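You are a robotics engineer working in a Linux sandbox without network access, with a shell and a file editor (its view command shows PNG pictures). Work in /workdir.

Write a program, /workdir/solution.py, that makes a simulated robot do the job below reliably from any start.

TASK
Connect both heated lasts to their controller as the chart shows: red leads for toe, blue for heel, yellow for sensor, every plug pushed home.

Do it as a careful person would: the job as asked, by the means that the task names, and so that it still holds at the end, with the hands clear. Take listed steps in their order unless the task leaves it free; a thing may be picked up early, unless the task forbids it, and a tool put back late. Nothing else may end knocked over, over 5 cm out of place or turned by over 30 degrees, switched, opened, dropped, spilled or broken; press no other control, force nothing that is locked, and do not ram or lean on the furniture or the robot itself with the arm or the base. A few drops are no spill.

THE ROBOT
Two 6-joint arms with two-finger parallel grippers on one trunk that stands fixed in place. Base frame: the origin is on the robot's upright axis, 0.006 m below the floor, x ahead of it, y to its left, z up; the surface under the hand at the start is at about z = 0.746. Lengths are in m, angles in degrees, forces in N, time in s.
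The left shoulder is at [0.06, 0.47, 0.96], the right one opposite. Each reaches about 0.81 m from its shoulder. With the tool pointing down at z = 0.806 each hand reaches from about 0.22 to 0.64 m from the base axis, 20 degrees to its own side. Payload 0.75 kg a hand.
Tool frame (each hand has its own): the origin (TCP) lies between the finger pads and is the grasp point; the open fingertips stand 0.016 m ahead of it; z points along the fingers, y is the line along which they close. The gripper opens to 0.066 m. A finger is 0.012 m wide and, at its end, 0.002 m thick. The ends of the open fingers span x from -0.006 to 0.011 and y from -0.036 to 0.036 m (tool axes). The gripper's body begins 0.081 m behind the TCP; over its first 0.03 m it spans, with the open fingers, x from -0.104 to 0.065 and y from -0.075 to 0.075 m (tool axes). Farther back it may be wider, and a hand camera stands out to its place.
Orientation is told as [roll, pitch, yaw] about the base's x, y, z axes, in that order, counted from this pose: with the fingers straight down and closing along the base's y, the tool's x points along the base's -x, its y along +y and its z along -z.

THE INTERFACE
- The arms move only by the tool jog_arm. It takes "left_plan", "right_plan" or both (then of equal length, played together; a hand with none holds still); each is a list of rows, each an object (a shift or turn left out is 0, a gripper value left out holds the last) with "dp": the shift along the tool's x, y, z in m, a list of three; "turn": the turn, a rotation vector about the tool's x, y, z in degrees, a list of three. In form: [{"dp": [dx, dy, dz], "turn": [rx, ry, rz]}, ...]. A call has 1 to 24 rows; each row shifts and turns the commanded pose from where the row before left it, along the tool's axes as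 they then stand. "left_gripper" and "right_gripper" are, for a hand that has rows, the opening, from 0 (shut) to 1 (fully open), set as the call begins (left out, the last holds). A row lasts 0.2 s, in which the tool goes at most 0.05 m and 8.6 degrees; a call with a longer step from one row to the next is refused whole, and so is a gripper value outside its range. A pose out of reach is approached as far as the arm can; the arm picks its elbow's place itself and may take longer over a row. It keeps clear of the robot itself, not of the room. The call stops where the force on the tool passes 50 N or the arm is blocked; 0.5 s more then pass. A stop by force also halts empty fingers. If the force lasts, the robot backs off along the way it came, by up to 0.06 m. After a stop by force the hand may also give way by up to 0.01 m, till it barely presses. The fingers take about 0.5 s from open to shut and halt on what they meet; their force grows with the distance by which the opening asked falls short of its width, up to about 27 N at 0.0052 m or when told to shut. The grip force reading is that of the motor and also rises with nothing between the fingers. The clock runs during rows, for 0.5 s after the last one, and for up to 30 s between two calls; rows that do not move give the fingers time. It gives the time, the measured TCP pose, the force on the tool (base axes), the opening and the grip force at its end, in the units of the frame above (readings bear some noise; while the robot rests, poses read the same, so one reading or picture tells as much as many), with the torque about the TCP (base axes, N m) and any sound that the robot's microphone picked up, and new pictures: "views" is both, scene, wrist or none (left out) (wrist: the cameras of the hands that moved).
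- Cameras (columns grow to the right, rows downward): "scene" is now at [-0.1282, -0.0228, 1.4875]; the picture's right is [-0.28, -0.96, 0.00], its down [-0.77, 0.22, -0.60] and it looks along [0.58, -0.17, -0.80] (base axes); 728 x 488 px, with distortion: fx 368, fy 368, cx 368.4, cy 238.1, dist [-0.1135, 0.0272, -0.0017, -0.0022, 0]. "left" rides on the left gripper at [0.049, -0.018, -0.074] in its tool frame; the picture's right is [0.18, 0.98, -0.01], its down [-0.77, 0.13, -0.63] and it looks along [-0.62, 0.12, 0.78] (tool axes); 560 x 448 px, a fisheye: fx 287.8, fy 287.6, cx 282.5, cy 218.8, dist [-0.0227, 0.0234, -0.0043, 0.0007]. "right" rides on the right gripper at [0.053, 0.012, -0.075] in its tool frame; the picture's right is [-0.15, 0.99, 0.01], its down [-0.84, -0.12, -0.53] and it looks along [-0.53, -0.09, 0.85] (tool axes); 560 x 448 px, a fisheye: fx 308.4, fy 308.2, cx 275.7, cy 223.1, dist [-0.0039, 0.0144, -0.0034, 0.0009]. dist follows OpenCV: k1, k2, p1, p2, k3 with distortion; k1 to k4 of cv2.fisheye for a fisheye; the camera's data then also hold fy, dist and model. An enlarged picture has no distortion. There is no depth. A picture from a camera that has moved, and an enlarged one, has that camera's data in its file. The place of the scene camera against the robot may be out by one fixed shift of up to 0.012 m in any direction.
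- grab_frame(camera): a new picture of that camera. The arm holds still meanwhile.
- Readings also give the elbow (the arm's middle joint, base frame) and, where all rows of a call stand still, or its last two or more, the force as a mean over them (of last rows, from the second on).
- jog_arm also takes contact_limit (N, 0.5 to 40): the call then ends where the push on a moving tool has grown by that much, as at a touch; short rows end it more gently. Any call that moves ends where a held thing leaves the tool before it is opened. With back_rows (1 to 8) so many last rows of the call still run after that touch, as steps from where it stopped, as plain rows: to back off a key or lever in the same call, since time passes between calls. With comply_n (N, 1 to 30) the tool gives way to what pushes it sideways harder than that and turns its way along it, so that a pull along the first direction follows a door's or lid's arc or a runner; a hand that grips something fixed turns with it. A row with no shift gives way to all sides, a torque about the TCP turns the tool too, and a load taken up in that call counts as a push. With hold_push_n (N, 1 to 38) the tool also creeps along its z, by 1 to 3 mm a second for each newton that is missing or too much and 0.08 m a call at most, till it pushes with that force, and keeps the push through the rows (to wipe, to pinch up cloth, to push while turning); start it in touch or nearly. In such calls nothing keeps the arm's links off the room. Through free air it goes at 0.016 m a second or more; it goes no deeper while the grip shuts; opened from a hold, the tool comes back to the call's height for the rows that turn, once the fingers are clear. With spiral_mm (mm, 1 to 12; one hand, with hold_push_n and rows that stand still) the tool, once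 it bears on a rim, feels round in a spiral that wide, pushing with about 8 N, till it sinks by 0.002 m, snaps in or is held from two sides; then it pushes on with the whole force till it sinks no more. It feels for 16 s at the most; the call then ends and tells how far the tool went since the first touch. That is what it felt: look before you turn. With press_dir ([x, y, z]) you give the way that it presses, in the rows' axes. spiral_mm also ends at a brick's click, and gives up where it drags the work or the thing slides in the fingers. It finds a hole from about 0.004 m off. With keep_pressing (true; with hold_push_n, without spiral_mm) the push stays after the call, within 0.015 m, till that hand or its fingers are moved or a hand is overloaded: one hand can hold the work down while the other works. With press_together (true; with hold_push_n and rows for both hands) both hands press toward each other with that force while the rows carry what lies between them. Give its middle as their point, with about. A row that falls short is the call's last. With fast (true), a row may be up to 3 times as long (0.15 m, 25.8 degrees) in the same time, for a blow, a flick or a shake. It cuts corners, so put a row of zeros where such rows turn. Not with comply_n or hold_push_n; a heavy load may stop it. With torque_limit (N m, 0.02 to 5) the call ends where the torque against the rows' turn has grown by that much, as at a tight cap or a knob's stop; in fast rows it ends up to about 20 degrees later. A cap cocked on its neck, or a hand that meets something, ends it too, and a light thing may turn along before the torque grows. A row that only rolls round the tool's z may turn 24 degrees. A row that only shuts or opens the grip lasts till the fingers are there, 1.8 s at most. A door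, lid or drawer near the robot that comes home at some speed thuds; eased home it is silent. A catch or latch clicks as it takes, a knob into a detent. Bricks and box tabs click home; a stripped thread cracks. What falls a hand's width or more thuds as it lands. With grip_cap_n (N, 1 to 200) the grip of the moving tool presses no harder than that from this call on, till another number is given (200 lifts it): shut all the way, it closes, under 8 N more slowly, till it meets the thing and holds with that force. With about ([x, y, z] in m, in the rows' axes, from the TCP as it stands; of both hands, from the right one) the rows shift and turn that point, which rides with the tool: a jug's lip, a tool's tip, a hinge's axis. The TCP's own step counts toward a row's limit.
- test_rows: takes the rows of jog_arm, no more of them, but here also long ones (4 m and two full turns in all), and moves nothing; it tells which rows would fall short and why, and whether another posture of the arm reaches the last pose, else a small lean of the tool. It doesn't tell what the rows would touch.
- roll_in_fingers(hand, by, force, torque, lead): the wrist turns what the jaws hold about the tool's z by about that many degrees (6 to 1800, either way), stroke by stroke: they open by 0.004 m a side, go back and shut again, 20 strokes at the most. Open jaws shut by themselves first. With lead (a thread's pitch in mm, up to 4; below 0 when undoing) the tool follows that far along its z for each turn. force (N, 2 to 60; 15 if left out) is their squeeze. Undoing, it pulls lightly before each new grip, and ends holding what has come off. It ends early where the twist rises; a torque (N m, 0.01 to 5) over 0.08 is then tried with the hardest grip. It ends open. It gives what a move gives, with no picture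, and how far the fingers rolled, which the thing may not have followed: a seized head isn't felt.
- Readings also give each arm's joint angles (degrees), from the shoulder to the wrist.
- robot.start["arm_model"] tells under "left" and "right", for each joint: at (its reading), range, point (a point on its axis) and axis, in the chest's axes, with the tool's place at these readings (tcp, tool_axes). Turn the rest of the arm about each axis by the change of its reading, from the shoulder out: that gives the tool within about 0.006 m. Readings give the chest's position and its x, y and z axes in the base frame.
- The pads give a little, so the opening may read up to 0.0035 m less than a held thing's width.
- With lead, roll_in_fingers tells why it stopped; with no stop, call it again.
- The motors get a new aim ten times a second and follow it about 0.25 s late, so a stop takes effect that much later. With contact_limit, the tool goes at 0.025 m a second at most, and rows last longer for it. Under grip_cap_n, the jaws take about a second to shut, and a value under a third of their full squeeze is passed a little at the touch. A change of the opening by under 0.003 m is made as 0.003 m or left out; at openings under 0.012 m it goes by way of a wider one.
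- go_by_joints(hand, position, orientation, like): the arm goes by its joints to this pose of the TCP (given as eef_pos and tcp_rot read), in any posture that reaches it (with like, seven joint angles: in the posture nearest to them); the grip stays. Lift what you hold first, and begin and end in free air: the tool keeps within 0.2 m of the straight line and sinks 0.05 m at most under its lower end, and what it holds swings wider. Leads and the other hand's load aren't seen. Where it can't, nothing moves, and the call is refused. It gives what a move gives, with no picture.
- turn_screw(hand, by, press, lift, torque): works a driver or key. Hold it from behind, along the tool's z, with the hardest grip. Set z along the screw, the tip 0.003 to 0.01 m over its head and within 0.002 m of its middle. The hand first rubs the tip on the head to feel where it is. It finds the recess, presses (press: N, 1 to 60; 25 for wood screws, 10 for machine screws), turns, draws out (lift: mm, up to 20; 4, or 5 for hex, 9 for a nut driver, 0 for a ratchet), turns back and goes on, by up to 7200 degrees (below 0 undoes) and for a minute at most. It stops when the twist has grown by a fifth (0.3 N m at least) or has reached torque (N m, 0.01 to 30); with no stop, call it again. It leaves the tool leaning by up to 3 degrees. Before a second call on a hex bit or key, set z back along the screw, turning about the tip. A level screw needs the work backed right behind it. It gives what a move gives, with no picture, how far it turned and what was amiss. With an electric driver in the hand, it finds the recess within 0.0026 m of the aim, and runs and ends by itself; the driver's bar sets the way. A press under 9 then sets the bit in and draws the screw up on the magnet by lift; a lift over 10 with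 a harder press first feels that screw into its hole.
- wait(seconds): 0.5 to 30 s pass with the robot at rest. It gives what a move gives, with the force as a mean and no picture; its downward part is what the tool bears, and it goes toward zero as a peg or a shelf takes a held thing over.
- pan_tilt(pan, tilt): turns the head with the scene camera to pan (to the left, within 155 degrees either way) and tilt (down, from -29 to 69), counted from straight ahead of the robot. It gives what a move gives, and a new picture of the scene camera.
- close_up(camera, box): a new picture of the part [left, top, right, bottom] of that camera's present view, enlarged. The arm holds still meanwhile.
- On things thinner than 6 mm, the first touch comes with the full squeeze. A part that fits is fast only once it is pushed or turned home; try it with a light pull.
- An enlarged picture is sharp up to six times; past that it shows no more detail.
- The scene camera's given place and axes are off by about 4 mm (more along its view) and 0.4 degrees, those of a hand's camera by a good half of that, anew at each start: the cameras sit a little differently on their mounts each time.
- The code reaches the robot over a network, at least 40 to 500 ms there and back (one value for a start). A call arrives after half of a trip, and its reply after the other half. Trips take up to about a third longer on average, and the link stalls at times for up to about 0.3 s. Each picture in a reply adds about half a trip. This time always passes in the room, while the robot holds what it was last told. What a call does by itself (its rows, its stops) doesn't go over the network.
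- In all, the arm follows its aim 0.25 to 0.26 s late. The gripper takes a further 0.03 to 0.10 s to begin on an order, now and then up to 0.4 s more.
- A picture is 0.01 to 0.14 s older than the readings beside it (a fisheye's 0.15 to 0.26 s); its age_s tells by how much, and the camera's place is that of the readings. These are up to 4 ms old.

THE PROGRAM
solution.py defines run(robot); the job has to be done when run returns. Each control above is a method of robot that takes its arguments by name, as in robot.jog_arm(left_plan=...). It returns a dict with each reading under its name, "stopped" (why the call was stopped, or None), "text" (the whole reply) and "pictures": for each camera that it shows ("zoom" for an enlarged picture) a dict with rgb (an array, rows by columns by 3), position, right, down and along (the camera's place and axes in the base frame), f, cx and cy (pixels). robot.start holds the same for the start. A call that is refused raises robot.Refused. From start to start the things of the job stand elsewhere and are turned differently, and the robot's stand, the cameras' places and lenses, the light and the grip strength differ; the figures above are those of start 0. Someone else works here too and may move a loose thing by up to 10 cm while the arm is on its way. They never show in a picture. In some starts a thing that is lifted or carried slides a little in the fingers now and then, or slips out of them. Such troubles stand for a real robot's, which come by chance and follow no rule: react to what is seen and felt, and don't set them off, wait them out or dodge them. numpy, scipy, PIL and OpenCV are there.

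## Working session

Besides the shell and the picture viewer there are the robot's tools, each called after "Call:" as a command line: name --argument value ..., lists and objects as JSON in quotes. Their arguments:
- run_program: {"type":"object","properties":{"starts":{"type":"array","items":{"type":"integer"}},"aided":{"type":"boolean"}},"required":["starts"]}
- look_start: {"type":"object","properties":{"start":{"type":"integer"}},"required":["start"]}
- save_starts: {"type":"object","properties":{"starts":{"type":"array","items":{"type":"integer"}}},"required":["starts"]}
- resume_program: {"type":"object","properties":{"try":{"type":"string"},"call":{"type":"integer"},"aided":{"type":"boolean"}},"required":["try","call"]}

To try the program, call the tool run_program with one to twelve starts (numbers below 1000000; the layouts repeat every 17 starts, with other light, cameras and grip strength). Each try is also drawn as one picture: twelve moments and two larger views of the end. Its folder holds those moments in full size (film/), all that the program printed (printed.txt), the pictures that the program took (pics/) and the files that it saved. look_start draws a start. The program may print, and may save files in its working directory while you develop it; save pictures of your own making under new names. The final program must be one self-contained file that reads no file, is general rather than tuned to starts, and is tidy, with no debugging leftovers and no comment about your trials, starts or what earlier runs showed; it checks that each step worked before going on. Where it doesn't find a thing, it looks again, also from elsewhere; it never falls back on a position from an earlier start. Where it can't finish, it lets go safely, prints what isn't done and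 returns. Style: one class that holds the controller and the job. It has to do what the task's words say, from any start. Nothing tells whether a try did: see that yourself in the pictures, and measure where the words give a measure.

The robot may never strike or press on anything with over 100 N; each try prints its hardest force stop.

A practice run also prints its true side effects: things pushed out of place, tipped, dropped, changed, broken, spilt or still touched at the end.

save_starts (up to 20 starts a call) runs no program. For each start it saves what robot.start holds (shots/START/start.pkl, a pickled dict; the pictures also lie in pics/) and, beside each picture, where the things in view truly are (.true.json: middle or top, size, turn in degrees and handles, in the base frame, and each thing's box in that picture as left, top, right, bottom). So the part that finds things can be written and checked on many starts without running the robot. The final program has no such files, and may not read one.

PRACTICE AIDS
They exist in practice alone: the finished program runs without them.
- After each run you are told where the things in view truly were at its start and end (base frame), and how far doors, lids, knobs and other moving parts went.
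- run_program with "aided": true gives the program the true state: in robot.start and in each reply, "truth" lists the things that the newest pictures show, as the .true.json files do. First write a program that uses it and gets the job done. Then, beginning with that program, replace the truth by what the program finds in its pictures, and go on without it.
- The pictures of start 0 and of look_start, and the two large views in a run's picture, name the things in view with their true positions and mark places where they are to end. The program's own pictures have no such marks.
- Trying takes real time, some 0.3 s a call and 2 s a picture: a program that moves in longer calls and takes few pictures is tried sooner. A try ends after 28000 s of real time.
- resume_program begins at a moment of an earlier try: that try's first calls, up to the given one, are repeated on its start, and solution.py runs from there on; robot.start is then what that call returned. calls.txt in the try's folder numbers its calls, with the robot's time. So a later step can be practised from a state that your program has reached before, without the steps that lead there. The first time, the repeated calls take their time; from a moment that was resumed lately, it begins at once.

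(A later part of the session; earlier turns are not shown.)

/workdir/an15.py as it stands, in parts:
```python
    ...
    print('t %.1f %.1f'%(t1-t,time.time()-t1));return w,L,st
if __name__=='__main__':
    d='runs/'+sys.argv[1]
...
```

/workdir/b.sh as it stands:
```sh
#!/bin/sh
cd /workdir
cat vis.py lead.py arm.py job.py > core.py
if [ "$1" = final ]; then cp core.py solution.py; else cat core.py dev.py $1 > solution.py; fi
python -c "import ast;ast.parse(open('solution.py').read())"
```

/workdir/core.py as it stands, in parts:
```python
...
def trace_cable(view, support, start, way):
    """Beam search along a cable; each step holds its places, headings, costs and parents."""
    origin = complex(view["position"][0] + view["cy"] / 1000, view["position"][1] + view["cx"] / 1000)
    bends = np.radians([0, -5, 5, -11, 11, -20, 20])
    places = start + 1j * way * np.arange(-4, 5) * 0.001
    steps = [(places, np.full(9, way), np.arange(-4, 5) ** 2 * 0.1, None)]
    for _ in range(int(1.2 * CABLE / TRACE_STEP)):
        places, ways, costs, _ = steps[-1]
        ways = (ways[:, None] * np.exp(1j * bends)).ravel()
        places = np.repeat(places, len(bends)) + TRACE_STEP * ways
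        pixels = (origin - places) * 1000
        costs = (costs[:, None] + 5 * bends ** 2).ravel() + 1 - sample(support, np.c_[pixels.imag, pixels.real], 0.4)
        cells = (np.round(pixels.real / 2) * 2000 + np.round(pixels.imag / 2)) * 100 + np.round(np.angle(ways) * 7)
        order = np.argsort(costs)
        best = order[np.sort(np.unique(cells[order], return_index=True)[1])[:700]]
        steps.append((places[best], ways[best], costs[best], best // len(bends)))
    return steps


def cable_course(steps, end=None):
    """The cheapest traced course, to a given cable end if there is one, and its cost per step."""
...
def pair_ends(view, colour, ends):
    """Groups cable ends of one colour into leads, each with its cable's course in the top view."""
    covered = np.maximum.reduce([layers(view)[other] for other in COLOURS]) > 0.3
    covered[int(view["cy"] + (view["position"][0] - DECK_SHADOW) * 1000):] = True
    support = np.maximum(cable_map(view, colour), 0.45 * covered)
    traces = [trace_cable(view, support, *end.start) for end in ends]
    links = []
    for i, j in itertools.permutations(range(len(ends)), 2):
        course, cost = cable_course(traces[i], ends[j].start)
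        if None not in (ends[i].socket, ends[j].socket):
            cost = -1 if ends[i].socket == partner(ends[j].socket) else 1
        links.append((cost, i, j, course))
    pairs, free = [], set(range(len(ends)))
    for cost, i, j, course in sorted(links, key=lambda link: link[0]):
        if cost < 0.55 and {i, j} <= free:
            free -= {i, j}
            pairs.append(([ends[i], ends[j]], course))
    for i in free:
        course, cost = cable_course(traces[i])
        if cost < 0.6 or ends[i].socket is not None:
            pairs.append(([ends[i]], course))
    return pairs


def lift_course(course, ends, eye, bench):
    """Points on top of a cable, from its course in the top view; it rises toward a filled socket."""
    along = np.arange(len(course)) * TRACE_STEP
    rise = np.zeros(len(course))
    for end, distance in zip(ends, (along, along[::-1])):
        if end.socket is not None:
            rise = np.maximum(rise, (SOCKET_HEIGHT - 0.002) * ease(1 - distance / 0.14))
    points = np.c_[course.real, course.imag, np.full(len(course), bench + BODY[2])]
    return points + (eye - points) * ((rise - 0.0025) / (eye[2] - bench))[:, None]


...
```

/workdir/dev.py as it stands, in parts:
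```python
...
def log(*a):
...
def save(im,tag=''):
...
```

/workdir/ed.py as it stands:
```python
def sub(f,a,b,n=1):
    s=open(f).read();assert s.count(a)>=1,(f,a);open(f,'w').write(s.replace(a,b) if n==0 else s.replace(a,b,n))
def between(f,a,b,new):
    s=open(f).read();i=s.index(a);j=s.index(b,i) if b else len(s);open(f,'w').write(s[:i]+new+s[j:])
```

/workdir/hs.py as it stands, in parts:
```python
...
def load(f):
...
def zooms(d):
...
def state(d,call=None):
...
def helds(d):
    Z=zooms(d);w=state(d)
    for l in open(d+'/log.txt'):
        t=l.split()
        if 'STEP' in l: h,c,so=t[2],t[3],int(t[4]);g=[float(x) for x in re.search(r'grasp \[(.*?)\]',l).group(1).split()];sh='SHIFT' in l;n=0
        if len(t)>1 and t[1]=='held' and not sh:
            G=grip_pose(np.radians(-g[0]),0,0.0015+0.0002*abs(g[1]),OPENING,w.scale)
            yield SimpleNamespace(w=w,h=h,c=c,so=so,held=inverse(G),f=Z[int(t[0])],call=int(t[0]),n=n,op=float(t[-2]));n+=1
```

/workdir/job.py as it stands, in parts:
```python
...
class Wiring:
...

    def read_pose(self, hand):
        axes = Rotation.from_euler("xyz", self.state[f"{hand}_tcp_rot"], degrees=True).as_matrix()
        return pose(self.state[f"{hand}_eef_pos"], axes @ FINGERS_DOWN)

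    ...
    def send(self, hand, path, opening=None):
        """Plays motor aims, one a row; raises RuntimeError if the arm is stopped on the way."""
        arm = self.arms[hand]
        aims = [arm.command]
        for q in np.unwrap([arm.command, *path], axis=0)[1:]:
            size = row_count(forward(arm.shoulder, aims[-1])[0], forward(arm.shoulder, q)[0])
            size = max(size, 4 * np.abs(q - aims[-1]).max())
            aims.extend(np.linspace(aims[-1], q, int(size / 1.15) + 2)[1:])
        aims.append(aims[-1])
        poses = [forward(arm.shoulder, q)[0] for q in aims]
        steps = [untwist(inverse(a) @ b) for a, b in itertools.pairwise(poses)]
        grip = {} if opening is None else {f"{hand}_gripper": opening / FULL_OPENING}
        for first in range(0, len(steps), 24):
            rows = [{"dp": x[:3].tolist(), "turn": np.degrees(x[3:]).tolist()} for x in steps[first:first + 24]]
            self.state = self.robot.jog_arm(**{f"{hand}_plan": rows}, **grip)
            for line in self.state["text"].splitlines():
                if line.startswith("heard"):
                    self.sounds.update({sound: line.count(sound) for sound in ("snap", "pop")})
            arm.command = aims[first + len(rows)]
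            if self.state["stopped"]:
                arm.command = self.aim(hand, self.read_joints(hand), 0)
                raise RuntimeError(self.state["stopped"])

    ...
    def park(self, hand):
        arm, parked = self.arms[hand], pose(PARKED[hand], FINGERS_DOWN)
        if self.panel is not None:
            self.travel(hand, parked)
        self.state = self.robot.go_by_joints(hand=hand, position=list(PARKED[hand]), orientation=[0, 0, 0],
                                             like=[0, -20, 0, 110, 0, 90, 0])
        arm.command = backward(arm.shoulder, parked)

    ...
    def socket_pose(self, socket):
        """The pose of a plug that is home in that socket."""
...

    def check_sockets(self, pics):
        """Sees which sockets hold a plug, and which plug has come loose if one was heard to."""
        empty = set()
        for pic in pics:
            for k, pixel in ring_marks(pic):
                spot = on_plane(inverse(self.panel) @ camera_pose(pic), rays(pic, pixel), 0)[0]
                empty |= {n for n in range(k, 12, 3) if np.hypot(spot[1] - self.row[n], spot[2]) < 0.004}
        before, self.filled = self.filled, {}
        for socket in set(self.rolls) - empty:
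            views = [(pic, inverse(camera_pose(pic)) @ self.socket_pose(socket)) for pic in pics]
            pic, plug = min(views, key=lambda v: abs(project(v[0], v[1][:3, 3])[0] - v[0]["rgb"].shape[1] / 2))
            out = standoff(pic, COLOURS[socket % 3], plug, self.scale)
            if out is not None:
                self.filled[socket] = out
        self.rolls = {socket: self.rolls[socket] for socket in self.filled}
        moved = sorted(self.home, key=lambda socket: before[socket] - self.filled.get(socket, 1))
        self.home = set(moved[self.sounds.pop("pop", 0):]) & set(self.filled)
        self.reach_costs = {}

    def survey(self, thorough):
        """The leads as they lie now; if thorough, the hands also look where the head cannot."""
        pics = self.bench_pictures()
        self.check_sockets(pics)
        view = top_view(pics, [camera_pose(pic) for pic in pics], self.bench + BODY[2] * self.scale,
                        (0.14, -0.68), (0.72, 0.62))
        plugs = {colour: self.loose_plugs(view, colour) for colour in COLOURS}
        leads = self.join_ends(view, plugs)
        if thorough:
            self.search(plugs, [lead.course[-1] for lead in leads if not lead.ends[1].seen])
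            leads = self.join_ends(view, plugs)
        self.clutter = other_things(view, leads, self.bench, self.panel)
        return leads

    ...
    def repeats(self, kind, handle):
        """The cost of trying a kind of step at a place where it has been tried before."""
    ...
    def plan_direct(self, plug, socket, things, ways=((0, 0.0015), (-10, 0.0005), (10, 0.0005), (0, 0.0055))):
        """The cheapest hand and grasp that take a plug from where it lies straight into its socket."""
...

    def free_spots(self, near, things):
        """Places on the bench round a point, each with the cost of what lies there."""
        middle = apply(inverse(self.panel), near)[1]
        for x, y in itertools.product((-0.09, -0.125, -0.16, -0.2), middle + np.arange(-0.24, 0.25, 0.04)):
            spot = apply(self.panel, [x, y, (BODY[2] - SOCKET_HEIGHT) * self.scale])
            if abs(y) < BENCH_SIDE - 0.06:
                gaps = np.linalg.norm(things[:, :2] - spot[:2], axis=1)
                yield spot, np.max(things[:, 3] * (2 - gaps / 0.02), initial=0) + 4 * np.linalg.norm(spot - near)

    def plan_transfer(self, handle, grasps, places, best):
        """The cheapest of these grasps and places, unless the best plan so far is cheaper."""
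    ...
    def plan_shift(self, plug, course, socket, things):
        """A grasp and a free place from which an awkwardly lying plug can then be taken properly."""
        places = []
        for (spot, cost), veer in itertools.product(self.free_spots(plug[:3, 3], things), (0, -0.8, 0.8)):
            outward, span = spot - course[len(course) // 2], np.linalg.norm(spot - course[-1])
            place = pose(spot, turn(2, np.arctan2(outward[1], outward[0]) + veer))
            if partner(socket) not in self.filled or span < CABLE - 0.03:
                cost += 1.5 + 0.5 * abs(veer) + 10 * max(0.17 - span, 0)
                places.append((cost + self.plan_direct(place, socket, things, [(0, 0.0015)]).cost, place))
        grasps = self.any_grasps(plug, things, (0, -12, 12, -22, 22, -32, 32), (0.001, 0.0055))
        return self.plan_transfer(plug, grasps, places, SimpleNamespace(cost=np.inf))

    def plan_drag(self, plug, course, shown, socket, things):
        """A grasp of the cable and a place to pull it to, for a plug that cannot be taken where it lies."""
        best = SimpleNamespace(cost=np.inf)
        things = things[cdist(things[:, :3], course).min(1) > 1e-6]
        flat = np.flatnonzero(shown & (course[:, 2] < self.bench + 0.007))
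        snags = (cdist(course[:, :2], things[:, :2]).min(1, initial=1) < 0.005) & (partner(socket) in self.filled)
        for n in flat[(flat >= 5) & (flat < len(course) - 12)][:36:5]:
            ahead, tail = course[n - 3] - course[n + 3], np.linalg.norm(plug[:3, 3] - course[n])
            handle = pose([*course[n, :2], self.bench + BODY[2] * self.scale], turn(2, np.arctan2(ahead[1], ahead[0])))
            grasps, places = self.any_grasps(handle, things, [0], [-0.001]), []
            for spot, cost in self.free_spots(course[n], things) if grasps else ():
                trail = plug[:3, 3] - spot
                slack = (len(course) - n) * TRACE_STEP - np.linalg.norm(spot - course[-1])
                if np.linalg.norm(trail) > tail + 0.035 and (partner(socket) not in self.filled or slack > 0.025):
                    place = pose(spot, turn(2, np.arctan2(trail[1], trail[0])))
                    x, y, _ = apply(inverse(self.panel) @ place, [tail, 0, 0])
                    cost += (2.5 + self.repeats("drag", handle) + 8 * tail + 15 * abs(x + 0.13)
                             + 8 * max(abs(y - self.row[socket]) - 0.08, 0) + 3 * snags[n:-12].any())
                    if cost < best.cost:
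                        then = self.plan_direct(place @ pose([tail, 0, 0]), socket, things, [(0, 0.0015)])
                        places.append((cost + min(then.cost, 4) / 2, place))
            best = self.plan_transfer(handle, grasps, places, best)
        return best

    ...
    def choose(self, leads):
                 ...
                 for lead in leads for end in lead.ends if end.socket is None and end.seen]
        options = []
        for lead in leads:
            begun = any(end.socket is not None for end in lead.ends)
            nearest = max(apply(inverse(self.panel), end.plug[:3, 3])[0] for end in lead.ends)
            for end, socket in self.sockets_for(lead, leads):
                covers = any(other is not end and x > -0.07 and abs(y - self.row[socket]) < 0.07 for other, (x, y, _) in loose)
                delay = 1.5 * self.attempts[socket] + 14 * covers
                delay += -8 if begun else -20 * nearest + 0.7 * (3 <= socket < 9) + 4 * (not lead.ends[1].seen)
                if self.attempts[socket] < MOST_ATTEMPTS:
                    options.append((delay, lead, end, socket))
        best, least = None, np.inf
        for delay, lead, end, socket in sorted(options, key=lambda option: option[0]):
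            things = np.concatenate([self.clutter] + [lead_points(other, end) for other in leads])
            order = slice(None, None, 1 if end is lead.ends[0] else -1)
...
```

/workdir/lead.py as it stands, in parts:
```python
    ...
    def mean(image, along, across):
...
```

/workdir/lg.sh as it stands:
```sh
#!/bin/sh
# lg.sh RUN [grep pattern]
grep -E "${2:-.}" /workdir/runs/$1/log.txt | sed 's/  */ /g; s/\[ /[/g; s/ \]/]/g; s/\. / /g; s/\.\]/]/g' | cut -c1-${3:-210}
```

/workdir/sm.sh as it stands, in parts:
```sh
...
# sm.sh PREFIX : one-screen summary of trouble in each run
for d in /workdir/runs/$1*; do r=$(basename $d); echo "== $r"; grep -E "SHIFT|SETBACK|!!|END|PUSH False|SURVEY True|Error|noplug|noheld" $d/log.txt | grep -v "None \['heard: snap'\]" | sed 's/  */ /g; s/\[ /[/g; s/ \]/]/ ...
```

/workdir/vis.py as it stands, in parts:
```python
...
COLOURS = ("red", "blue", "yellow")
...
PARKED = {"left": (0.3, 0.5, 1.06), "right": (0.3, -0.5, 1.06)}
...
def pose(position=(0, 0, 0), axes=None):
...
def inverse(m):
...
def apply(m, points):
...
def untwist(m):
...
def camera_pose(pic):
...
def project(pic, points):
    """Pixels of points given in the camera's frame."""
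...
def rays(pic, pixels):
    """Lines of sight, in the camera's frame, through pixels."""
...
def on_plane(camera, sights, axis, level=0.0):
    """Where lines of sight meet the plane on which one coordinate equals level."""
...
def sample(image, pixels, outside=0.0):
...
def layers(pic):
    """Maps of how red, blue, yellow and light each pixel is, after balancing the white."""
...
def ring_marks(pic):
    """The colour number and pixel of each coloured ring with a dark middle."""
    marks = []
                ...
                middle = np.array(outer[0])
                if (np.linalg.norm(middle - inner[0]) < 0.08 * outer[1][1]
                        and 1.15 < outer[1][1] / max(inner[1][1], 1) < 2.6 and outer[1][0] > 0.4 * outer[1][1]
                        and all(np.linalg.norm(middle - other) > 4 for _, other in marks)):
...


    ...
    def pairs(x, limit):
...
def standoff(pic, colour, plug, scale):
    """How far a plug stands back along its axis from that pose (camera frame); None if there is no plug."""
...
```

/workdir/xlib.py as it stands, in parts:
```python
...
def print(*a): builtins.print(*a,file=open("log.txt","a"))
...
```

View /workdir/runs/022_start105/film.png

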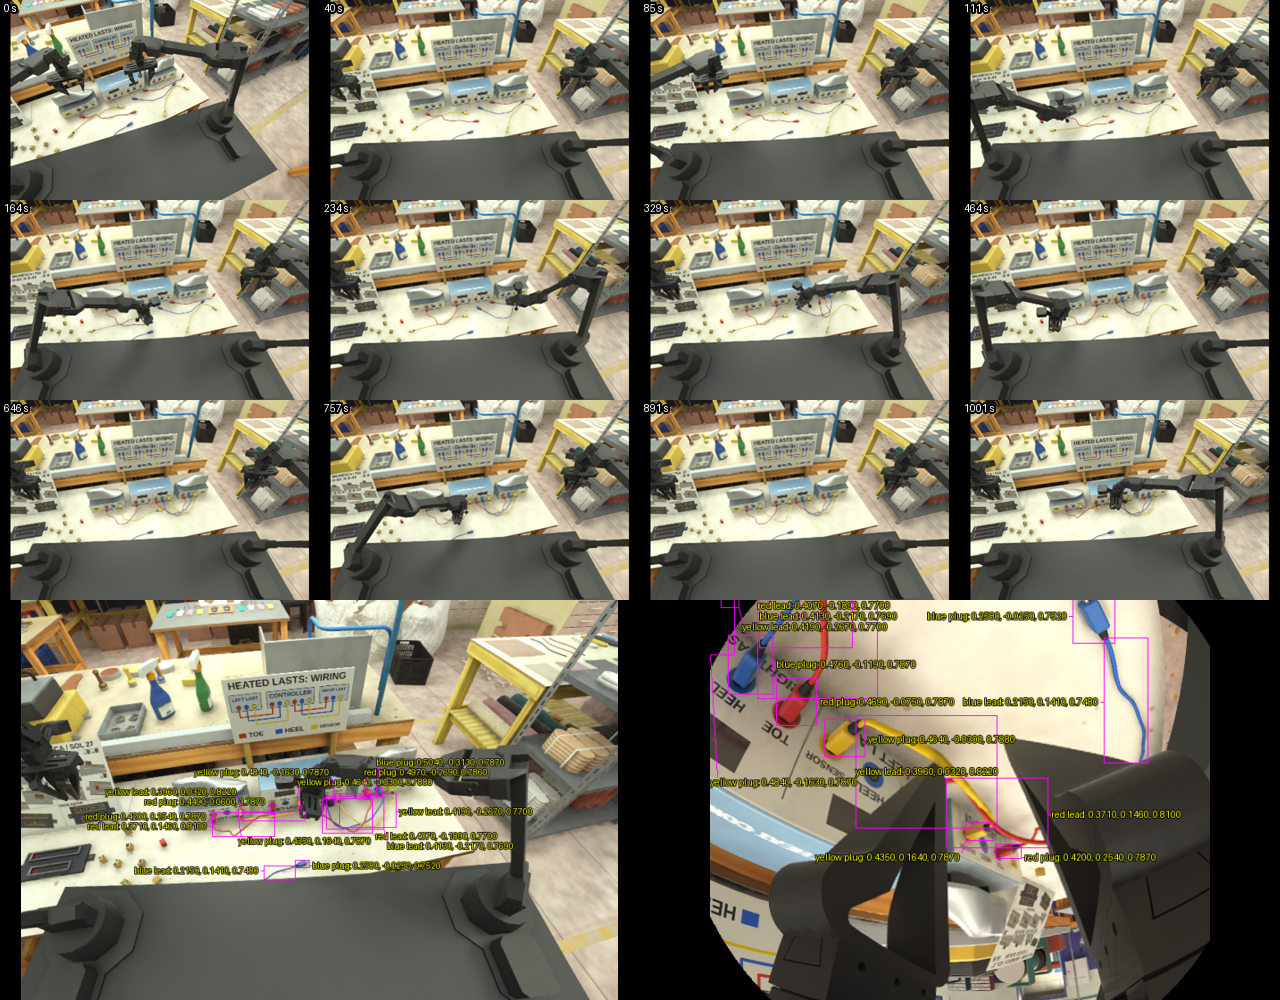

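```bash
cd /workdir && ./lg.sh 022_start105 "SURVEY|STEP|PUSH|!!" 150 | awk '$1>=290 && $1<=384'; python - <<'E'
from hs import *
d='runs/022_start105';Z=zooms(d);print([(k,v[-14:]) for k,v in Z.items() if 362<k<370])
a=Image.open(Z[365]);b=Image.open(Z[366]);im=Image.new('RGB',(a.width+b.width,a.height));im.paste(a,(0,0));im.paste(b,(a.width,0));im.save('v/m.png')
E
```

```text
 293 SURVEY False home [0, 3, 6, 7, 8, 9, 10] ['r##', 'r##', 'b##', 'bo?', 'yo#', 'yo?'] t=686
 293 STEP right yellow 11 cost 0.8 at [-174 -366.3 -32.3] [-0 -0 -107.5] grasp [-40 0 -0] z11 
 315 !! jog_arm None ['heard: snap']
 316 PUSH True [3.8 0.1 0.4] 6:[6.9 0.3 0.6] 11:[8.7 0.4 0.5] 15:[10.1 0.5 0.5] 19:[13.3 0.4 0.7] end [13.4 0.2 0.5]
 323 SURVEY False home [0, 3, 6, 7, 8, 9, 10, 11] ['r##', 'r##', 'b##', 'bo?', 'y##', 'yo?'] t=762
 323 STEP left yellow 5 cost 4.2 at [-88.3 67.7 -32.3] [0 0 -61.9] grasp [-15 0 -0] z9 SHIFT-drag [-160 107.7 -32.3] [0 0 -58.1]
 339 SURVEY False home [0, 3, 6, 7, 8, 9, 10, 11] ['r##', 'r##', 'b##', 'bo?', 'y##', 'yo?'] t=806
 339 STEP right yellow 5 cost 0.3 at [-148.9 -21 -32.3] [-0 -0 -96.5] grasp [-35 0 -0] z11 
 359 !! jog_arm None ['heard: snap']
 360 PUSH True [2.3 0.6 0.4] 6:[5.5 0.2 0.6] 11:[7 0.1 0.7] 15:[10.7 0.5 1] end [10.7 0.6 0.8]
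 367 SURVEY False home [0, 3, 5, 6, 7, 8, 9, 10, 11] ['r##', 'r##', 'b##', 'bo?', 'y##', 'y#?'] t=868
 367 STEP left yellow 2 cost 5.0 at [-120 136.8 -32.3] [0 0 78.8] grasp [-15 0 -0] z9 SHIFT-drag [-160 96.8 -32.3] [0 0 43.4]
 382 SURVEY False home [0, 3, 5, 6, 7, 8, 9, 10, 11] ['r##', 'r##', 'b##', 'bo?', 'y##', 'y#?'] t=911
 382 STEP left yellow 2 cost 5.1 at [-130.8 122.4 -32.3] [0 0 61.2] grasp [-15 0 -0] z9 SHIFT-drag [-160 82.4 -32.3] [0 0 45.5]
[(365, 's/412_zoom.png'), (366, 's/413_zoom.png'), (367, 's/414_zoom.png'), (369, 's/416_zoom.png')]
```

View /workdir/v/m.png

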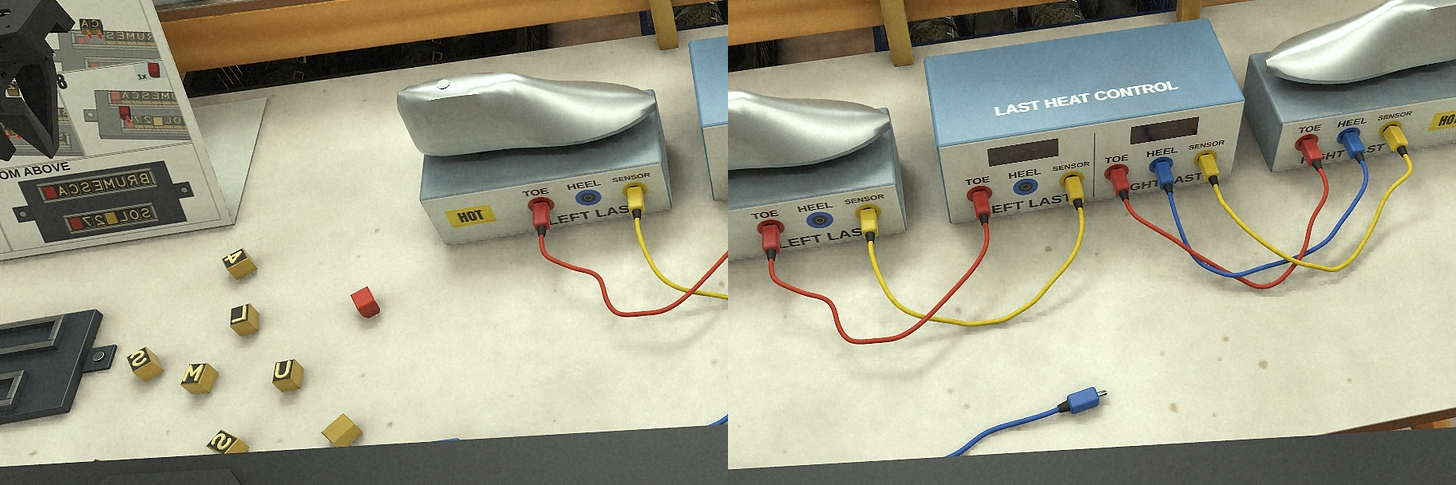

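```bash
cd /workdir && ./lg.sh 022_start105 "SURVEY|STEP|PUSH|!!" 130 | awk '$1<=200' | grep -E "SURVEY|yellow 2"; cat > an17.py <<'E'
from hs import *
import sys
d='runs/'+sys.argv[1];Z=zooms(d)
for f in sorted(glob.glob(d+'/s0*.pkl')):
    c=int(f[-8:-4]);w=state(d,c)
    if c+3 not in Z: continue
    pics=[load(Z[c+k]) for k in (1,2,3)]
    had=set(w.rolls);empty=set()
    for pic in pics:
        for k, pixel in ring_marks(pic):
            spot = on_plane(inverse(w.panel) @ camera_pose(pic), rays(pic, pixel), 0)[0]
            empty |= {n for n in range(k, 12, 3) if np.hypot(spot[1] - w.row[n], spot[2]) < 0.004}
    w.check_sockets(pics)
    if had!=set(w.filled): print(c,'lost',had-set(w.filled),'empty',empty);Image.fromarray(np.hstack([p['rgb'] for p in pics[:2]])).save('v/m.png')
E
python an17.py 022_start105
```

```text
 38 SURVEY False home [] ['roo', 'roo', 'boo', 'bo?', 'yoo', 'yoo'] t=77
 78 SURVEY False home [0] ['roo', 'r#o', 'boo', 'bo?', 'yoo', 'yoo'] t=180
 106 SURVEY False home [0, 3] ['r##', 'roo', 'boo', 'bo?', 'yoo', 'yoo'] t=244
 133 SURVEY False home [0, 3, 10] ['r##', 'roo', 'bo#', 'bo?', 'yoo', 'yoo'] t=304
 162 SURVEY False home [0, 3, 9, 10] ['r##', 'ro#', 'bo#', 'bo?', 'yoo', 'yoo'] t=376
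 189 SURVEY False home [0, 3, 7, 9, 10] ['r##', 'r#o', 'b##', 'bo?', 'yoo', 'yoo'] t=435
259 lost {2} empty {1, 2, 4, 5, 8, 11}
```

```bash
cd /workdir && ./lg.sh 022_start105 "SURVEY|STEP|PUSH|!!" 170 | awk '$1>=225 && $1<=264'; python - <<'E'
from hs import *
d='runs/022_start105';Z=zooms(d);w=state(d,259)
out=[]
for c in (260,261):
    p=load(Z[c]);u=project(p,apply(inverse(camera_pose(p))@w.panel,[0,w.row[2],0])).astype(int)
    print(u,[(k,x.round()) for k,x in ring_marks(p)])
    s=np.s_[u[1]-40:u[1]+50,u[0]-45:u[0]+45]
    out+=[p['rgb'][s],np.repeat(np.clip(layers(p)['yellow'][s]*300,0,255).astype(np.uint8)[...,None],3,2)]
Image.fromarray(np.hstack(out)).resize((1080,270)).save('v/m.png')
E
```

```text
 231 SURVEY False home [0, 3, 6, 7, 9, 10] ['r##', 'r##', 'b##', 'bo?', 'yoo', 'yoo'] t=534
 231 STEP left yellow 2 cost 1.2 at [-139.3 410.6 -32.3] [0 0 93.7] grasp [-40 0 -0] z11 
 254 !! jog_arm None ['heard: snap']
 255 PUSH True [0.6 -0.5 -0] 6:[3.5 -0 0.4] 11:[6.8 -0.4 0.6] 15:[7.3 -0.3 0.6] 19:[8.6 -0.2 1] 23:[10.1 -0.1 1.7] 25:[12.6 0 1.6] end [12.5 0.3 1.7]
 262 SURVEY False home [0, 3, 6, 7, 9, 10] ['r##', 'r##', 'b##', 'bo?', 'yoo', 'yo?'] t=612
 262 STEP right yellow 8 cost 0.2 at [-252.7 -160.7 -32.3] [0 0 146.4] grasp [-35 0 -0] z11 
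[634 189] [(1, array([588., 197.])), (2, array([634., 188.]))]
[139 211] [(1, array([ 91., 220.])), (1, array([297., 186.])), (2, array([343., 179.])), (2, array([476., 158.])), (2, array([662., 129.]))]
```

View /workdir/v/m.png

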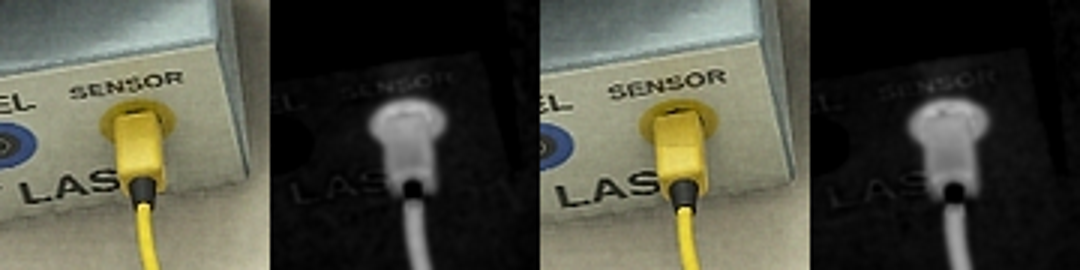

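```bash
cd /workdir && ./lg.sh 022_start108 "STEP|SETB" 140 | awk '$1>=300' | sed 's/\[-*0 -*0 /[/g' | cut -c1-120; cat > tops.py <<'E'
import sys,glob
from PIL import Image,ImageDraw
run,box,cols=sys.argv[1],eval(sys.argv[2]),int(sys.argv[3]);cs=sys.argv[4:]
w,h=box[2]-box[0],box[3]-box[1]
im=Image.new('RGB',(w*cols,h*((len(cs)-1)//cols+1)))
for i,c in enumerate(cs):
    a=Image.open('runs/%s/d%04d_top.jpg'%(run,int(c))).crop(box);ImageDraw.Draw(a).text((2,2),c,fill='lime');im.paste(a,(w*(i%cols),h*(i//cols)))
im.save('v/m.png')
E
python tops.py 022_start108 "(620,150,1200,540)" 2 388 417 431 445 498 525 2>&1 | tail -1
```

```text
 300 STEP right yellow 8 cost 0.2 at [-230.4 -82.1 -33] [103.8] grasp [-35 0 -0] z11 
 331 STEP right red 6 cost 5.7 at [-110.8 59.8 -33] [68.1] grasp [-30 -32 -0] z16 SHIFT-shift [-90 -20.2 -33] [27.9]
 338 SETBACK the fingers did not close on the plug's sides
 346 STEP right red 6 cost 6.7 at [-115.2 -7.4 -33] [83.7] grasp [-15 0 -0] z9 SHIFT-drag [-125 -47.4 -33] [80]
 360 STEP right red 6 cost 0.7 at [-98.4 15.3 -33] [44] grasp [-25 0 -0] z12 
 387 STEP right blue 7 cost 0.3 at [-206.9 -38.1 -33] [120] grasp [-35 0 -0] z11 
 417 STEP right blue 10 cost 7.4 at [-76.5 -252.8 -33] [-46.8] grasp [-15 0 -0] z9 SHIFT-drag [-200 -92.8 -33] [-52.9]
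 431 STEP right blue 10 cost 11.7 at [-156.1 -166 -33] [-167] grasp [180] z8 SHIFT-drag [-160 -46 -33] [-125.2]
 445 STEP right blue 10 cost 9.4 at [-195.4 -119.7 -33] [-147] grasp [-0] z8 SHIFT-drag [-160 -79.7 -33] [-152.5]
 461 STEP right blue 10 cost 10.8 at [-147.7 -115 -33] [-169.5] grasp [-15 0 -0] z9 SHIFT-drag [-125 5 -33] [-136.8]
 466 SETBACK the fingers did not close on the cable
 474 STEP right blue 10 cost 11.6 at [-125.7 -118.5 -33] [166.6] grasp [-0] z8 SHIFT-drag [-90 -78.5 -33] [-151.7]
 479 SETBACK the fingers did not close on the cable
 487 STEP right blue 10 cost 11.7 at [-166.6 -120.2 -33] [-159] grasp [15 0 180] z9 SHIFT-drag [-160 -0.2 -33] [-132.4]
 491 SETBACK the fingers did not close on the cable
 498 STEP right blue 10 cost 14.0 at [-144.2 -118.9 -33] [-169.3] grasp [-15 0 180] z9 SHIFT-drag [-125 1.1 -33] [-134.3
 502 SETBACK the fingers did not close on the cable
 509 STEP right blue 10 cost 17.0 at [-178 -139.4 -33] [-147.7] grasp [-0] z8 SHIFT-drag [-90 -59.4 -33] [-153.1]
 525 STEP right blue 10 cost 19.7 at [-110.3 -78.9 -33] [126.9] grasp [-0] z8 SHIFT-drag [-160 -78.9 -33] [18.3]
 540 STEP right blue 10 cost 0.3 at [-198.7 -91.6 -33] [-166.4] grasp [-40 0 -0] z11 
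FileNotFoundError: [Errno 2] No such file or directory: 'runs/022_start108/d0388_top.jpg'
```

```bash
cd /workdir && python tops.py 022_start108 "(600,170,1160,540)" 2 387 417 431 445 498 540
```

```text
(no output)
```

View /workdir/v/m.png

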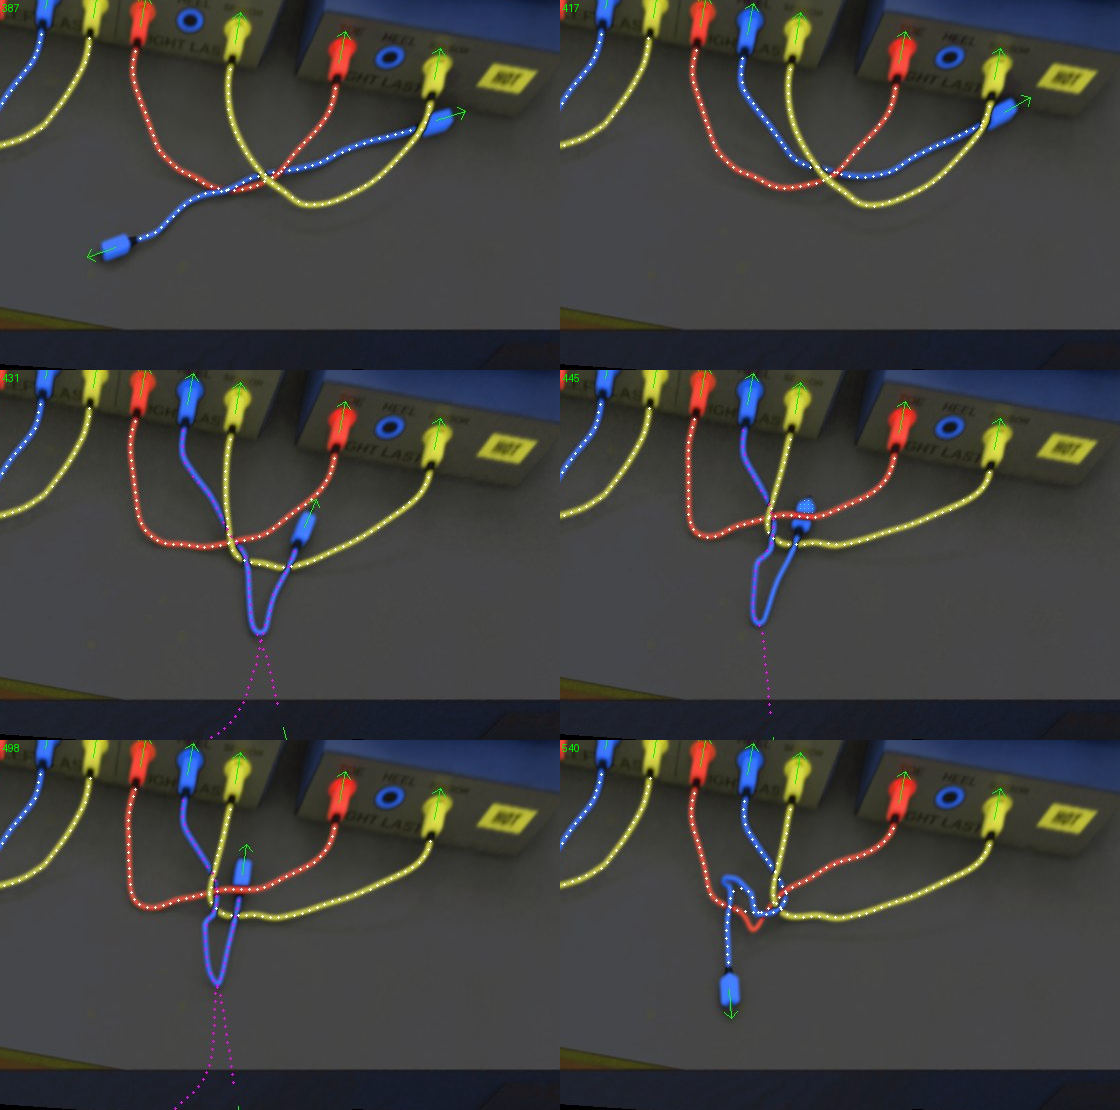

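```bash
cd /workdir && ./lg.sh 022_start109 "SHIFT|SETB" 140 | sed 's/\[-*0 -*0 /[/g; s/ -31.8//g; s/STEP //' | cut -c1-120; python tops.py 022_start109 "(60,200,660,560)" 2 $(./lg.sh 022_start109 SHIFT | awk 'NR==4||NR==6||NR==7||NR==10{print $1}')
```

```text
 42 left blue 4 cost 2.7 at [-66.8 131.4] [-107.8] grasp [15 12 0] z14 SHIFT-shift [-125 131.4] [-119.4]
 87 left blue 1 cost 2.5 at [-115.2 337.3] [70.2] grasp [-15 0 -0] z11 SHIFT-shift [-90 217.3] [55]
 131 left yellow 2 cost 2.8 at [-112.4 303.4] [129.9] grasp [-0] z10 SHIFT-shift [-125 263.4] [80.9]
 149 right red 9 cost 3.0 at [-60 -305.6] [-100.4] grasp [0 12 -0] z13 SHIFT-shift [-125 -385.6] [-93.8]
 194 left yellow 2 cost 2.3 at [-124.2 269.6] [99.8] grasp [-15 0 -0] z11 SHIFT-shift [-125 269.6] [63]
 212 right yellow 5 cost 3.5 at [-31.3 -51.9] [-56.1] grasp [-15 22 0] z16 SHIFT-shift [-90 -131.9] [-83.7]
 346 left yellow 2 cost 7.4 at [-97.6 60.2] [97.5] grasp [-15 0 -0] z9 SHIFT-drag [-160 -19.8] [81.1]
 449 left red 0 cost 3.2 at [-194.3 340.4] [67.3] grasp [0 12 -0] z13 SHIFT-shift [-125 340.4] [62.9]
 493 left red 3 cost 4.6 at [-196.5 152.7] [-134.7] grasp [-30 0 -0] z9 SHIFT-drag [-160 232.7] [-123]
 508 left red 3 cost 4.7 at [-216.5 155] [-133.2] grasp [-42 0 -0] z8 SHIFT-drag [-160 195] [-139.1]
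 524 left red 3 cost 2.3 at [-181.3 93.1] [-70.6] grasp [0 -12 -0] z13 SHIFT-shift [-160 93.1] [-90]
```

View /workdir/v/m.png

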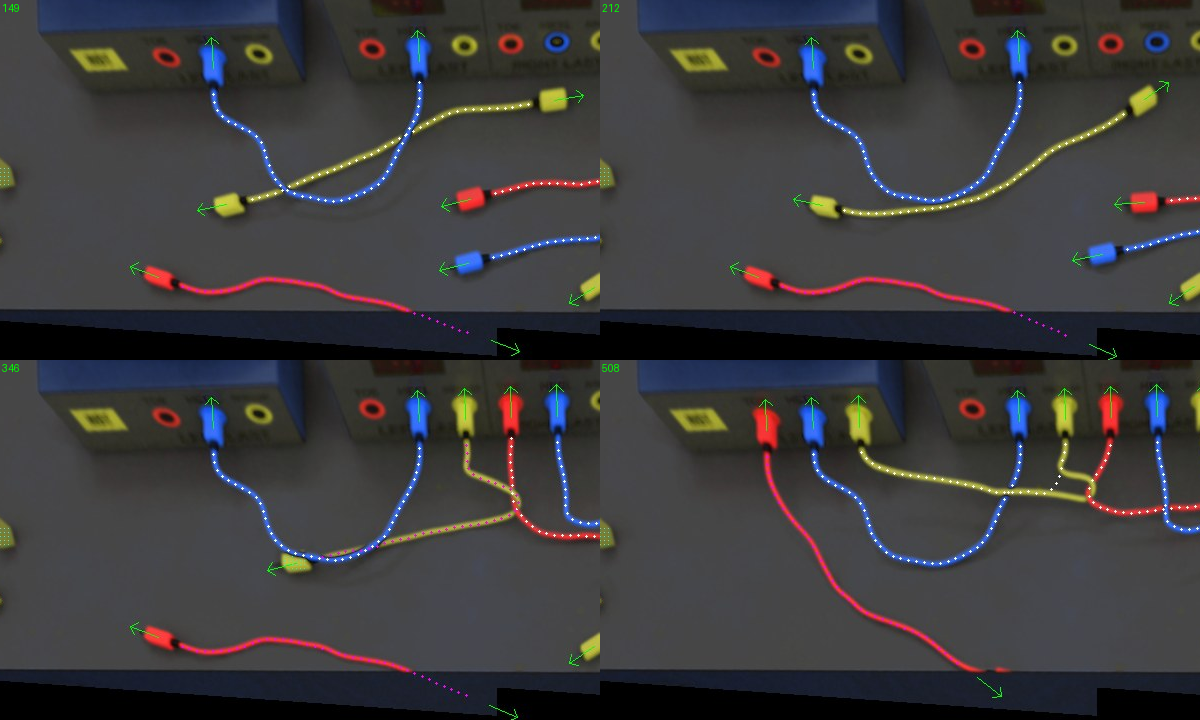

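```bash
cd /workdir && cp core.py v/core_v22.py && python - <<'E'
from ed import *
sub('vis.py',"""                if (np.linalg.norm(middle - inner[0]) < 0.08 * outer[1][1]
""","""                if (np.linalg.norm(middle - inner[0]) < 0.08 * outer[1][1] and sample(layer, middle[None]) < level - 0.12
""")
between('job.py',"    def check_sockets(","    def survey(",'''    def check_sockets(self, pics):
        """Sees which of the plugs put in are still there, and which has come loose if one was heard to."""
        bare, seen = set(), {}
        for pic in pics:
            for k, pixel in ring_marks(pic):
                spot = on_plane(inverse(self.panel) @ camera_pose(pic), rays(pic, pixel), 0)[0]
                bare |= {n for n in range(k, 12, 3) if np.hypot(spot[1] - self.row[n], spot[2]) < 0.004}
        for socket in self.rolls:
            views = [(pic, inverse(camera_pose(pic)) @ self.socket_pose(socket)) for pic in pics]
            pic, plug = min(views, key=lambda v: abs(project(v[0], v[1][:3, 3])[0] - v[0]["rgb"].shape[1] / 2))
            out = standoff(pic, COLOURS[socket % 3], plug, self.scale)
            if out is not None and socket not in bare:
                seen[socket] = out
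            elif out is None and socket in bare & self.home:
                self.home.remove(socket)
                self.sounds["pop"] -= 1
        moved = sorted(self.home, key=lambda socket: self.filled[socket] - seen.get(socket, 1))
        self.home = set(moved[max(self.sounds.pop("pop", 0), 0):])
        self.filled = {n: seen.get(n, out) for n, out in self.filled.items() if n in seen or n in self.home}
        self.reach_costs = {}

''')
sub('job.py',"        for socket in self.rolls:\n","        for socket in self.filled:\n")
sub('job.py',"""            self.state = self.robot.jog_arm(**{f"{hand}_plan": rows}, **grip)
            for line in self.state["text"].splitlines():
                if line.startswith("heard"):
                    self.sounds.update({sound: line.count(sound) for sound in ("snap", "pop")})
""","""            self.note(self.robot.jog_arm(**{f"{hand}_plan": rows}, **grip))
""")
sub('job.py',"""    def read_pose(self, hand):
""","""    def note(self, reply):
        \"\"\"Keeps the readings of a reply and counts the plugs heard to snap in or pop out.\"\"\"
        self.state = reply
        for line in reply["text"].splitlines():
            if line.startswith("heard"):
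                self.sounds.update({sound: line.count(sound) for sound in ("snap", "pop")})

    def read_pose(self, hand):
""")
sub('job.py',"""        self.state = self.robot.go_by_joints(hand=hand, position=list(PARKED[hand]), orientation=[0, 0, 0],
                                             like=[0, -20, 0, 110, 0, 90, 0])
""","""        self.note(self.robot.go_by_joints(hand=hand, position=list(PARKED[hand]), orientation=[0, 0, 0],
                                          like=[0, -20, 0, 110, 0, 90, 0]))
""")
sub('job.py',"delay += -8 if begun else -20 * nearest + 0.7","delay += -6 if begun else 60 * min(-nearest, 0.15) + 0.7")
sub('job.py',"""    def free_spots(self, near, things):
        \"\"\"Places on the bench round a point, each with the cost of what lies there.\"\"\"""","""    def astray(self, point, socket):
        \"\"\"The cost of leaving a plug far from its socket or among the other last's leads.\"\"\"
        y, goal = apply(inverse(self.panel), point)[1], self.row[socket]
        return 8 * max(abs(y - goal) - 0.08, 0) + 20 * max(-y * np.sign(goal), 0)

    def free_spots(self, near, things):
        \"\"\"Places on the bench round a point, each with the cost of what lies there.\"\"\"""")
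sub('job.py',"cost += 1.5 + 0.5 * abs(veer) + 10 * max(0.17 - span, 0)","cost += 1.5 + 0.5 * abs(veer) + 10 * max(0.17 - span, 0) + self.astray(spot, socket)")
between('job.py',"                    x, y, _ = apply(inverse(self.panel) @ place, [tail, 0, 0])","            best = self.plan_transfer(handle, grasps, places, best)",'''                    dragged = place @ pose([tail, 0, 0])
                    cost += (2.5 + self.repeats("drag", handle) + 8 * tail + self.astray(dragged[:3, 3], socket)
                             + 15 * abs((inverse(self.panel) @ dragged)[0, 3] + 0.13) + 3 * snags[n:-12].any())
                    if cost < best.cost:
                        then = self.plan_direct(dragged, socket, things, [(0, 0.0015)])
                        places.append((cost + min(then.cost, 4) / 2, place))
''')
sub('lead.py',"np.radians([0, -5, 5, -11, 11, -20, 20])","np.radians([0, -5, 5, -11, 11, -20, 20, -40, 40])")
sub('lead.py',"costs[:, None] + 5 * bends ** 2)","costs[:, None] + np.minimum(5 * bends ** 2, 1.6))")
between('lead.py',"    pairs, free = [], set(range(len(ends)))","def lift_course",'''    pairs, singles, free = [], {}, set(range(len(ends)))
    for i, end in enumerate(ends):
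        course, cost = cable_course(traces[i])
        if cost < 0.6 or end.socket is not None:
            singles[i] = ([end], course)
    for cost, i, j, course in sorted(links, key=lambda link: link[0]):
        too_many = len(pairs) + len(free & set(singles)) > 2 and {i, j} <= set(singles)
        if cost < (0.9 if too_many else 0.55) and {i, j} <= free:
            free -= {i, j}
            pairs.append(([ends[i], ends[j]], course))
    return pairs + [singles[i] for i in free & set(singles)]


''')
E
./b.sh; cat > an18.py <<'E'
# replay all surveys of runs; print those whose summary or chosen step differs from the log
from hs import *
import sys,time
def replay(d,c,Z):
    w=state(d,c);pics=[load(Z[c+k]) for k in (1,2,3)];w.bench_pictures=lambda:pics
    return w,w.survey(False)
if __name__=='__main__':
  for d in sorted(glob.glob('runs/'+sys.argv[1]+'*')):
    Z=zooms(d);log={int(l.split()[0]):l for l in open(d+'/log.txt') if 'SURVEY' in l}
    for f in sorted(glob.glob(d+'/s0*.pkl')):
        c=int(f[-8:-4])
        if c+3 not in log: continue
        w,L=replay(d,c,Z)
        new=sorted(l.colour[0]+''.join(sorted('?o'[e.seen] if e.socket is None else '#' for e in l.ends)) for l in L)
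        old=sorted(x[0]+''.join(sorted(x[1:])) for x in re.findall(r"'(.*?)'",log[c+3]))
        if new!=old or len(new)!=6: print(d[5:],c+3,' '.join(old),'->',' '.join(new),flush=True)
E
(python an18.py 022 > v/r22.txt 2>&1 & python an18.py '02[01]' > v/r21.txt 2>&1; wait); cat v/r21.txt v/r22.txt
```

```text
022_start105 262 b## b?o r## r## y?o yoo -> b## b?o r## r## y#o yoo
022_start108 431 b## b#? b?o r## r## y## y## -> b## b#o r## r## y## y##
022_start108 461 b## b#? b?o r## r## y## y## -> b## b#o r## r## y## y##
022_start108 474 b## b#? b?o r## r## y## y## -> b## b#o r## r## y## y##
022_start108 487 b## b#? b?o r## r## y## y## -> b## b#o r## r## y## y##
022_start108 498 b## b#? b?o r## r## y## y## -> b## b#o r## r## y## y##
022_start108 509 b## b#? b?o r## r## y## y## -> b## b#o r## r## y## y##
022_start108 525 b## b#? b?o r## r## y## y## -> b## b#o r## r## y## y##
022_start112 37 boo boo roo roo y?o yoo yoo -> boo boo roo roo y?o yoo yoo
022_start112 44 boo boo roo roo y?o yoo yoo -> boo boo roo roo y?o yoo yoo
022_start112 71 b#o boo roo roo y?o yoo yoo -> b#o boo roo roo y?o yoo yoo
022_start112 97 b#o boo r#o roo y?o yoo yoo -> b#o boo r#o roo y?o yoo yoo
022_start112 127 b#o boo r## roo y?o yoo yoo -> b#o boo r## roo y?o yoo yoo
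022_start112 166 b## boo r## roo y?o yoo yoo -> b## boo r## roo y?o yoo yoo
022_start112 195 b## boo r## r#o y?o yoo yoo -> b## boo r## r#o y?o yoo yoo
022_start112 222 b## boo r## r#o y#o y?o yoo -> b## boo r## r#o y#o y?o yoo
022_start112 251 b## boo r## r#o y## y?o yoo -> b## boo r## r#o y## y?o yoo
```

```bash
cd /workdir && ./lg.sh 022_start112 "STEP" 140 | sed 's/\[-*0 -*0 /[/g; s/STEP //' | cut -c1-110 | grep yellow; python tops.py 022_start112 "(0,130,600,540)" 2 37 251
```

```text
 195 right yellow 11 cost 1.0 at [-216.9 -412.1 -34.1] [-72.5] grasp [-40 0 -0] z10 
 222 right yellow 8 cost 0.2 at [-213.2 -85.9 -34.1] [76.5] grasp [-40 0 -0] z10 
 251 left yellow 5 cost 4.2 at [-29.2 115.6 -34.1] [-60.1] grasp [-15 22 0] z15 SHIFT-shift [-90 75.6 -34.1] [
 352 left yellow 2 cost 2.5 at [-104.8 414.9 -34.1] [113.8] grasp [-0] z10 SHIFT-shift [-125 374.9 -34.1] [93.
 370 left yellow 2 cost 0.4 at [-127 378.1 -34.1] [88.2] grasp [-40 0 -0] z10 
 399 left yellow 5 cost 1.6 at [-90.1 67.9 -34.1] [-33.2] grasp [-35 10 -0] z12 
```

View /workdir/v/m.png

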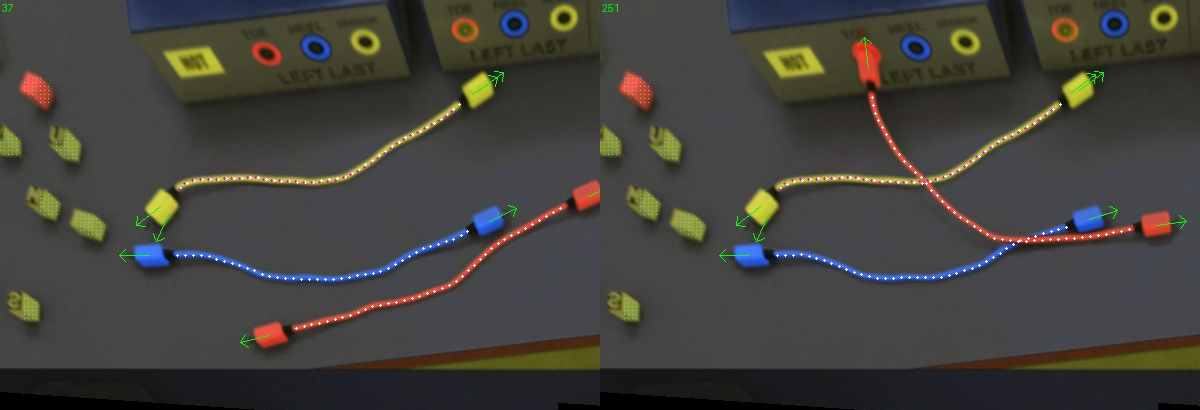

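```bash
cd /workdir && python - <<'E'
from an18 import *
np.set_printoptions(precision=1,suppress=True)
d='runs/022_start112';w,L=replay(d,34,zooms(d))
for l in L:
    if l.colour=='yellow': print([(e.seen,e.plug[:2,3]*1e3,round(np.degrees(untwist(e.plug)[5]))) for e in l.ends],len(l.course))
from ed import *
between('lead.py',"    return pairs + [singles[i]","def lift_course",'''    for i in sorted(free & set(singles)):
        shared = [np.mean(np.abs(singles[i][1][:, None] - course).min(1) < 0.004) for _, course in pairs]
        if max(shared, default=0) < 0.6 or ends[i].socket is not None:
            pairs.append(singles[i])
    return pairs


''')
E
./b.sh;  python an18.py 022_start112
```

```text
[(True, array([384.2, 460.5]), 129), (True, array([500.4, 141.3]), -53)] 77
[(True, array([344.2, -82.4]), 44), (True, array([ 376.8, -404.9]), -66)] 78
[(True, array([376., 452.]), 156), (False, array([496.3, 148.3]), -55)] 76
022_start112 37 boo boo roo roo y?o yoo yoo -> boo boo roo roo yoo yoo
022_start112 44 boo boo roo roo y?o yoo yoo -> boo boo roo roo yoo yoo
022_start112 71 b#o boo roo roo y?o yoo yoo -> b#o boo roo roo yoo yoo
022_start112 97 b#o boo r#o roo y?o yoo yoo -> b#o boo r#o roo yoo yoo
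022_start112 127 b#o boo r## roo y?o yoo yoo -> b#o boo r## roo yoo yoo
022_start112 166 b## boo r## roo y?o yoo yoo -> b## boo r## roo yoo yoo
022_start112 195 b## boo r## r#o y?o yoo yoo -> b## boo r## r#o yoo yoo
022_start112 222 b## boo r## r#o y#o y?o yoo -> b## boo r## r#o y#o yoo
022_start112 251 b## boo r## r#o y## y?o yoo -> b## boo r## r#o y## yoo
```

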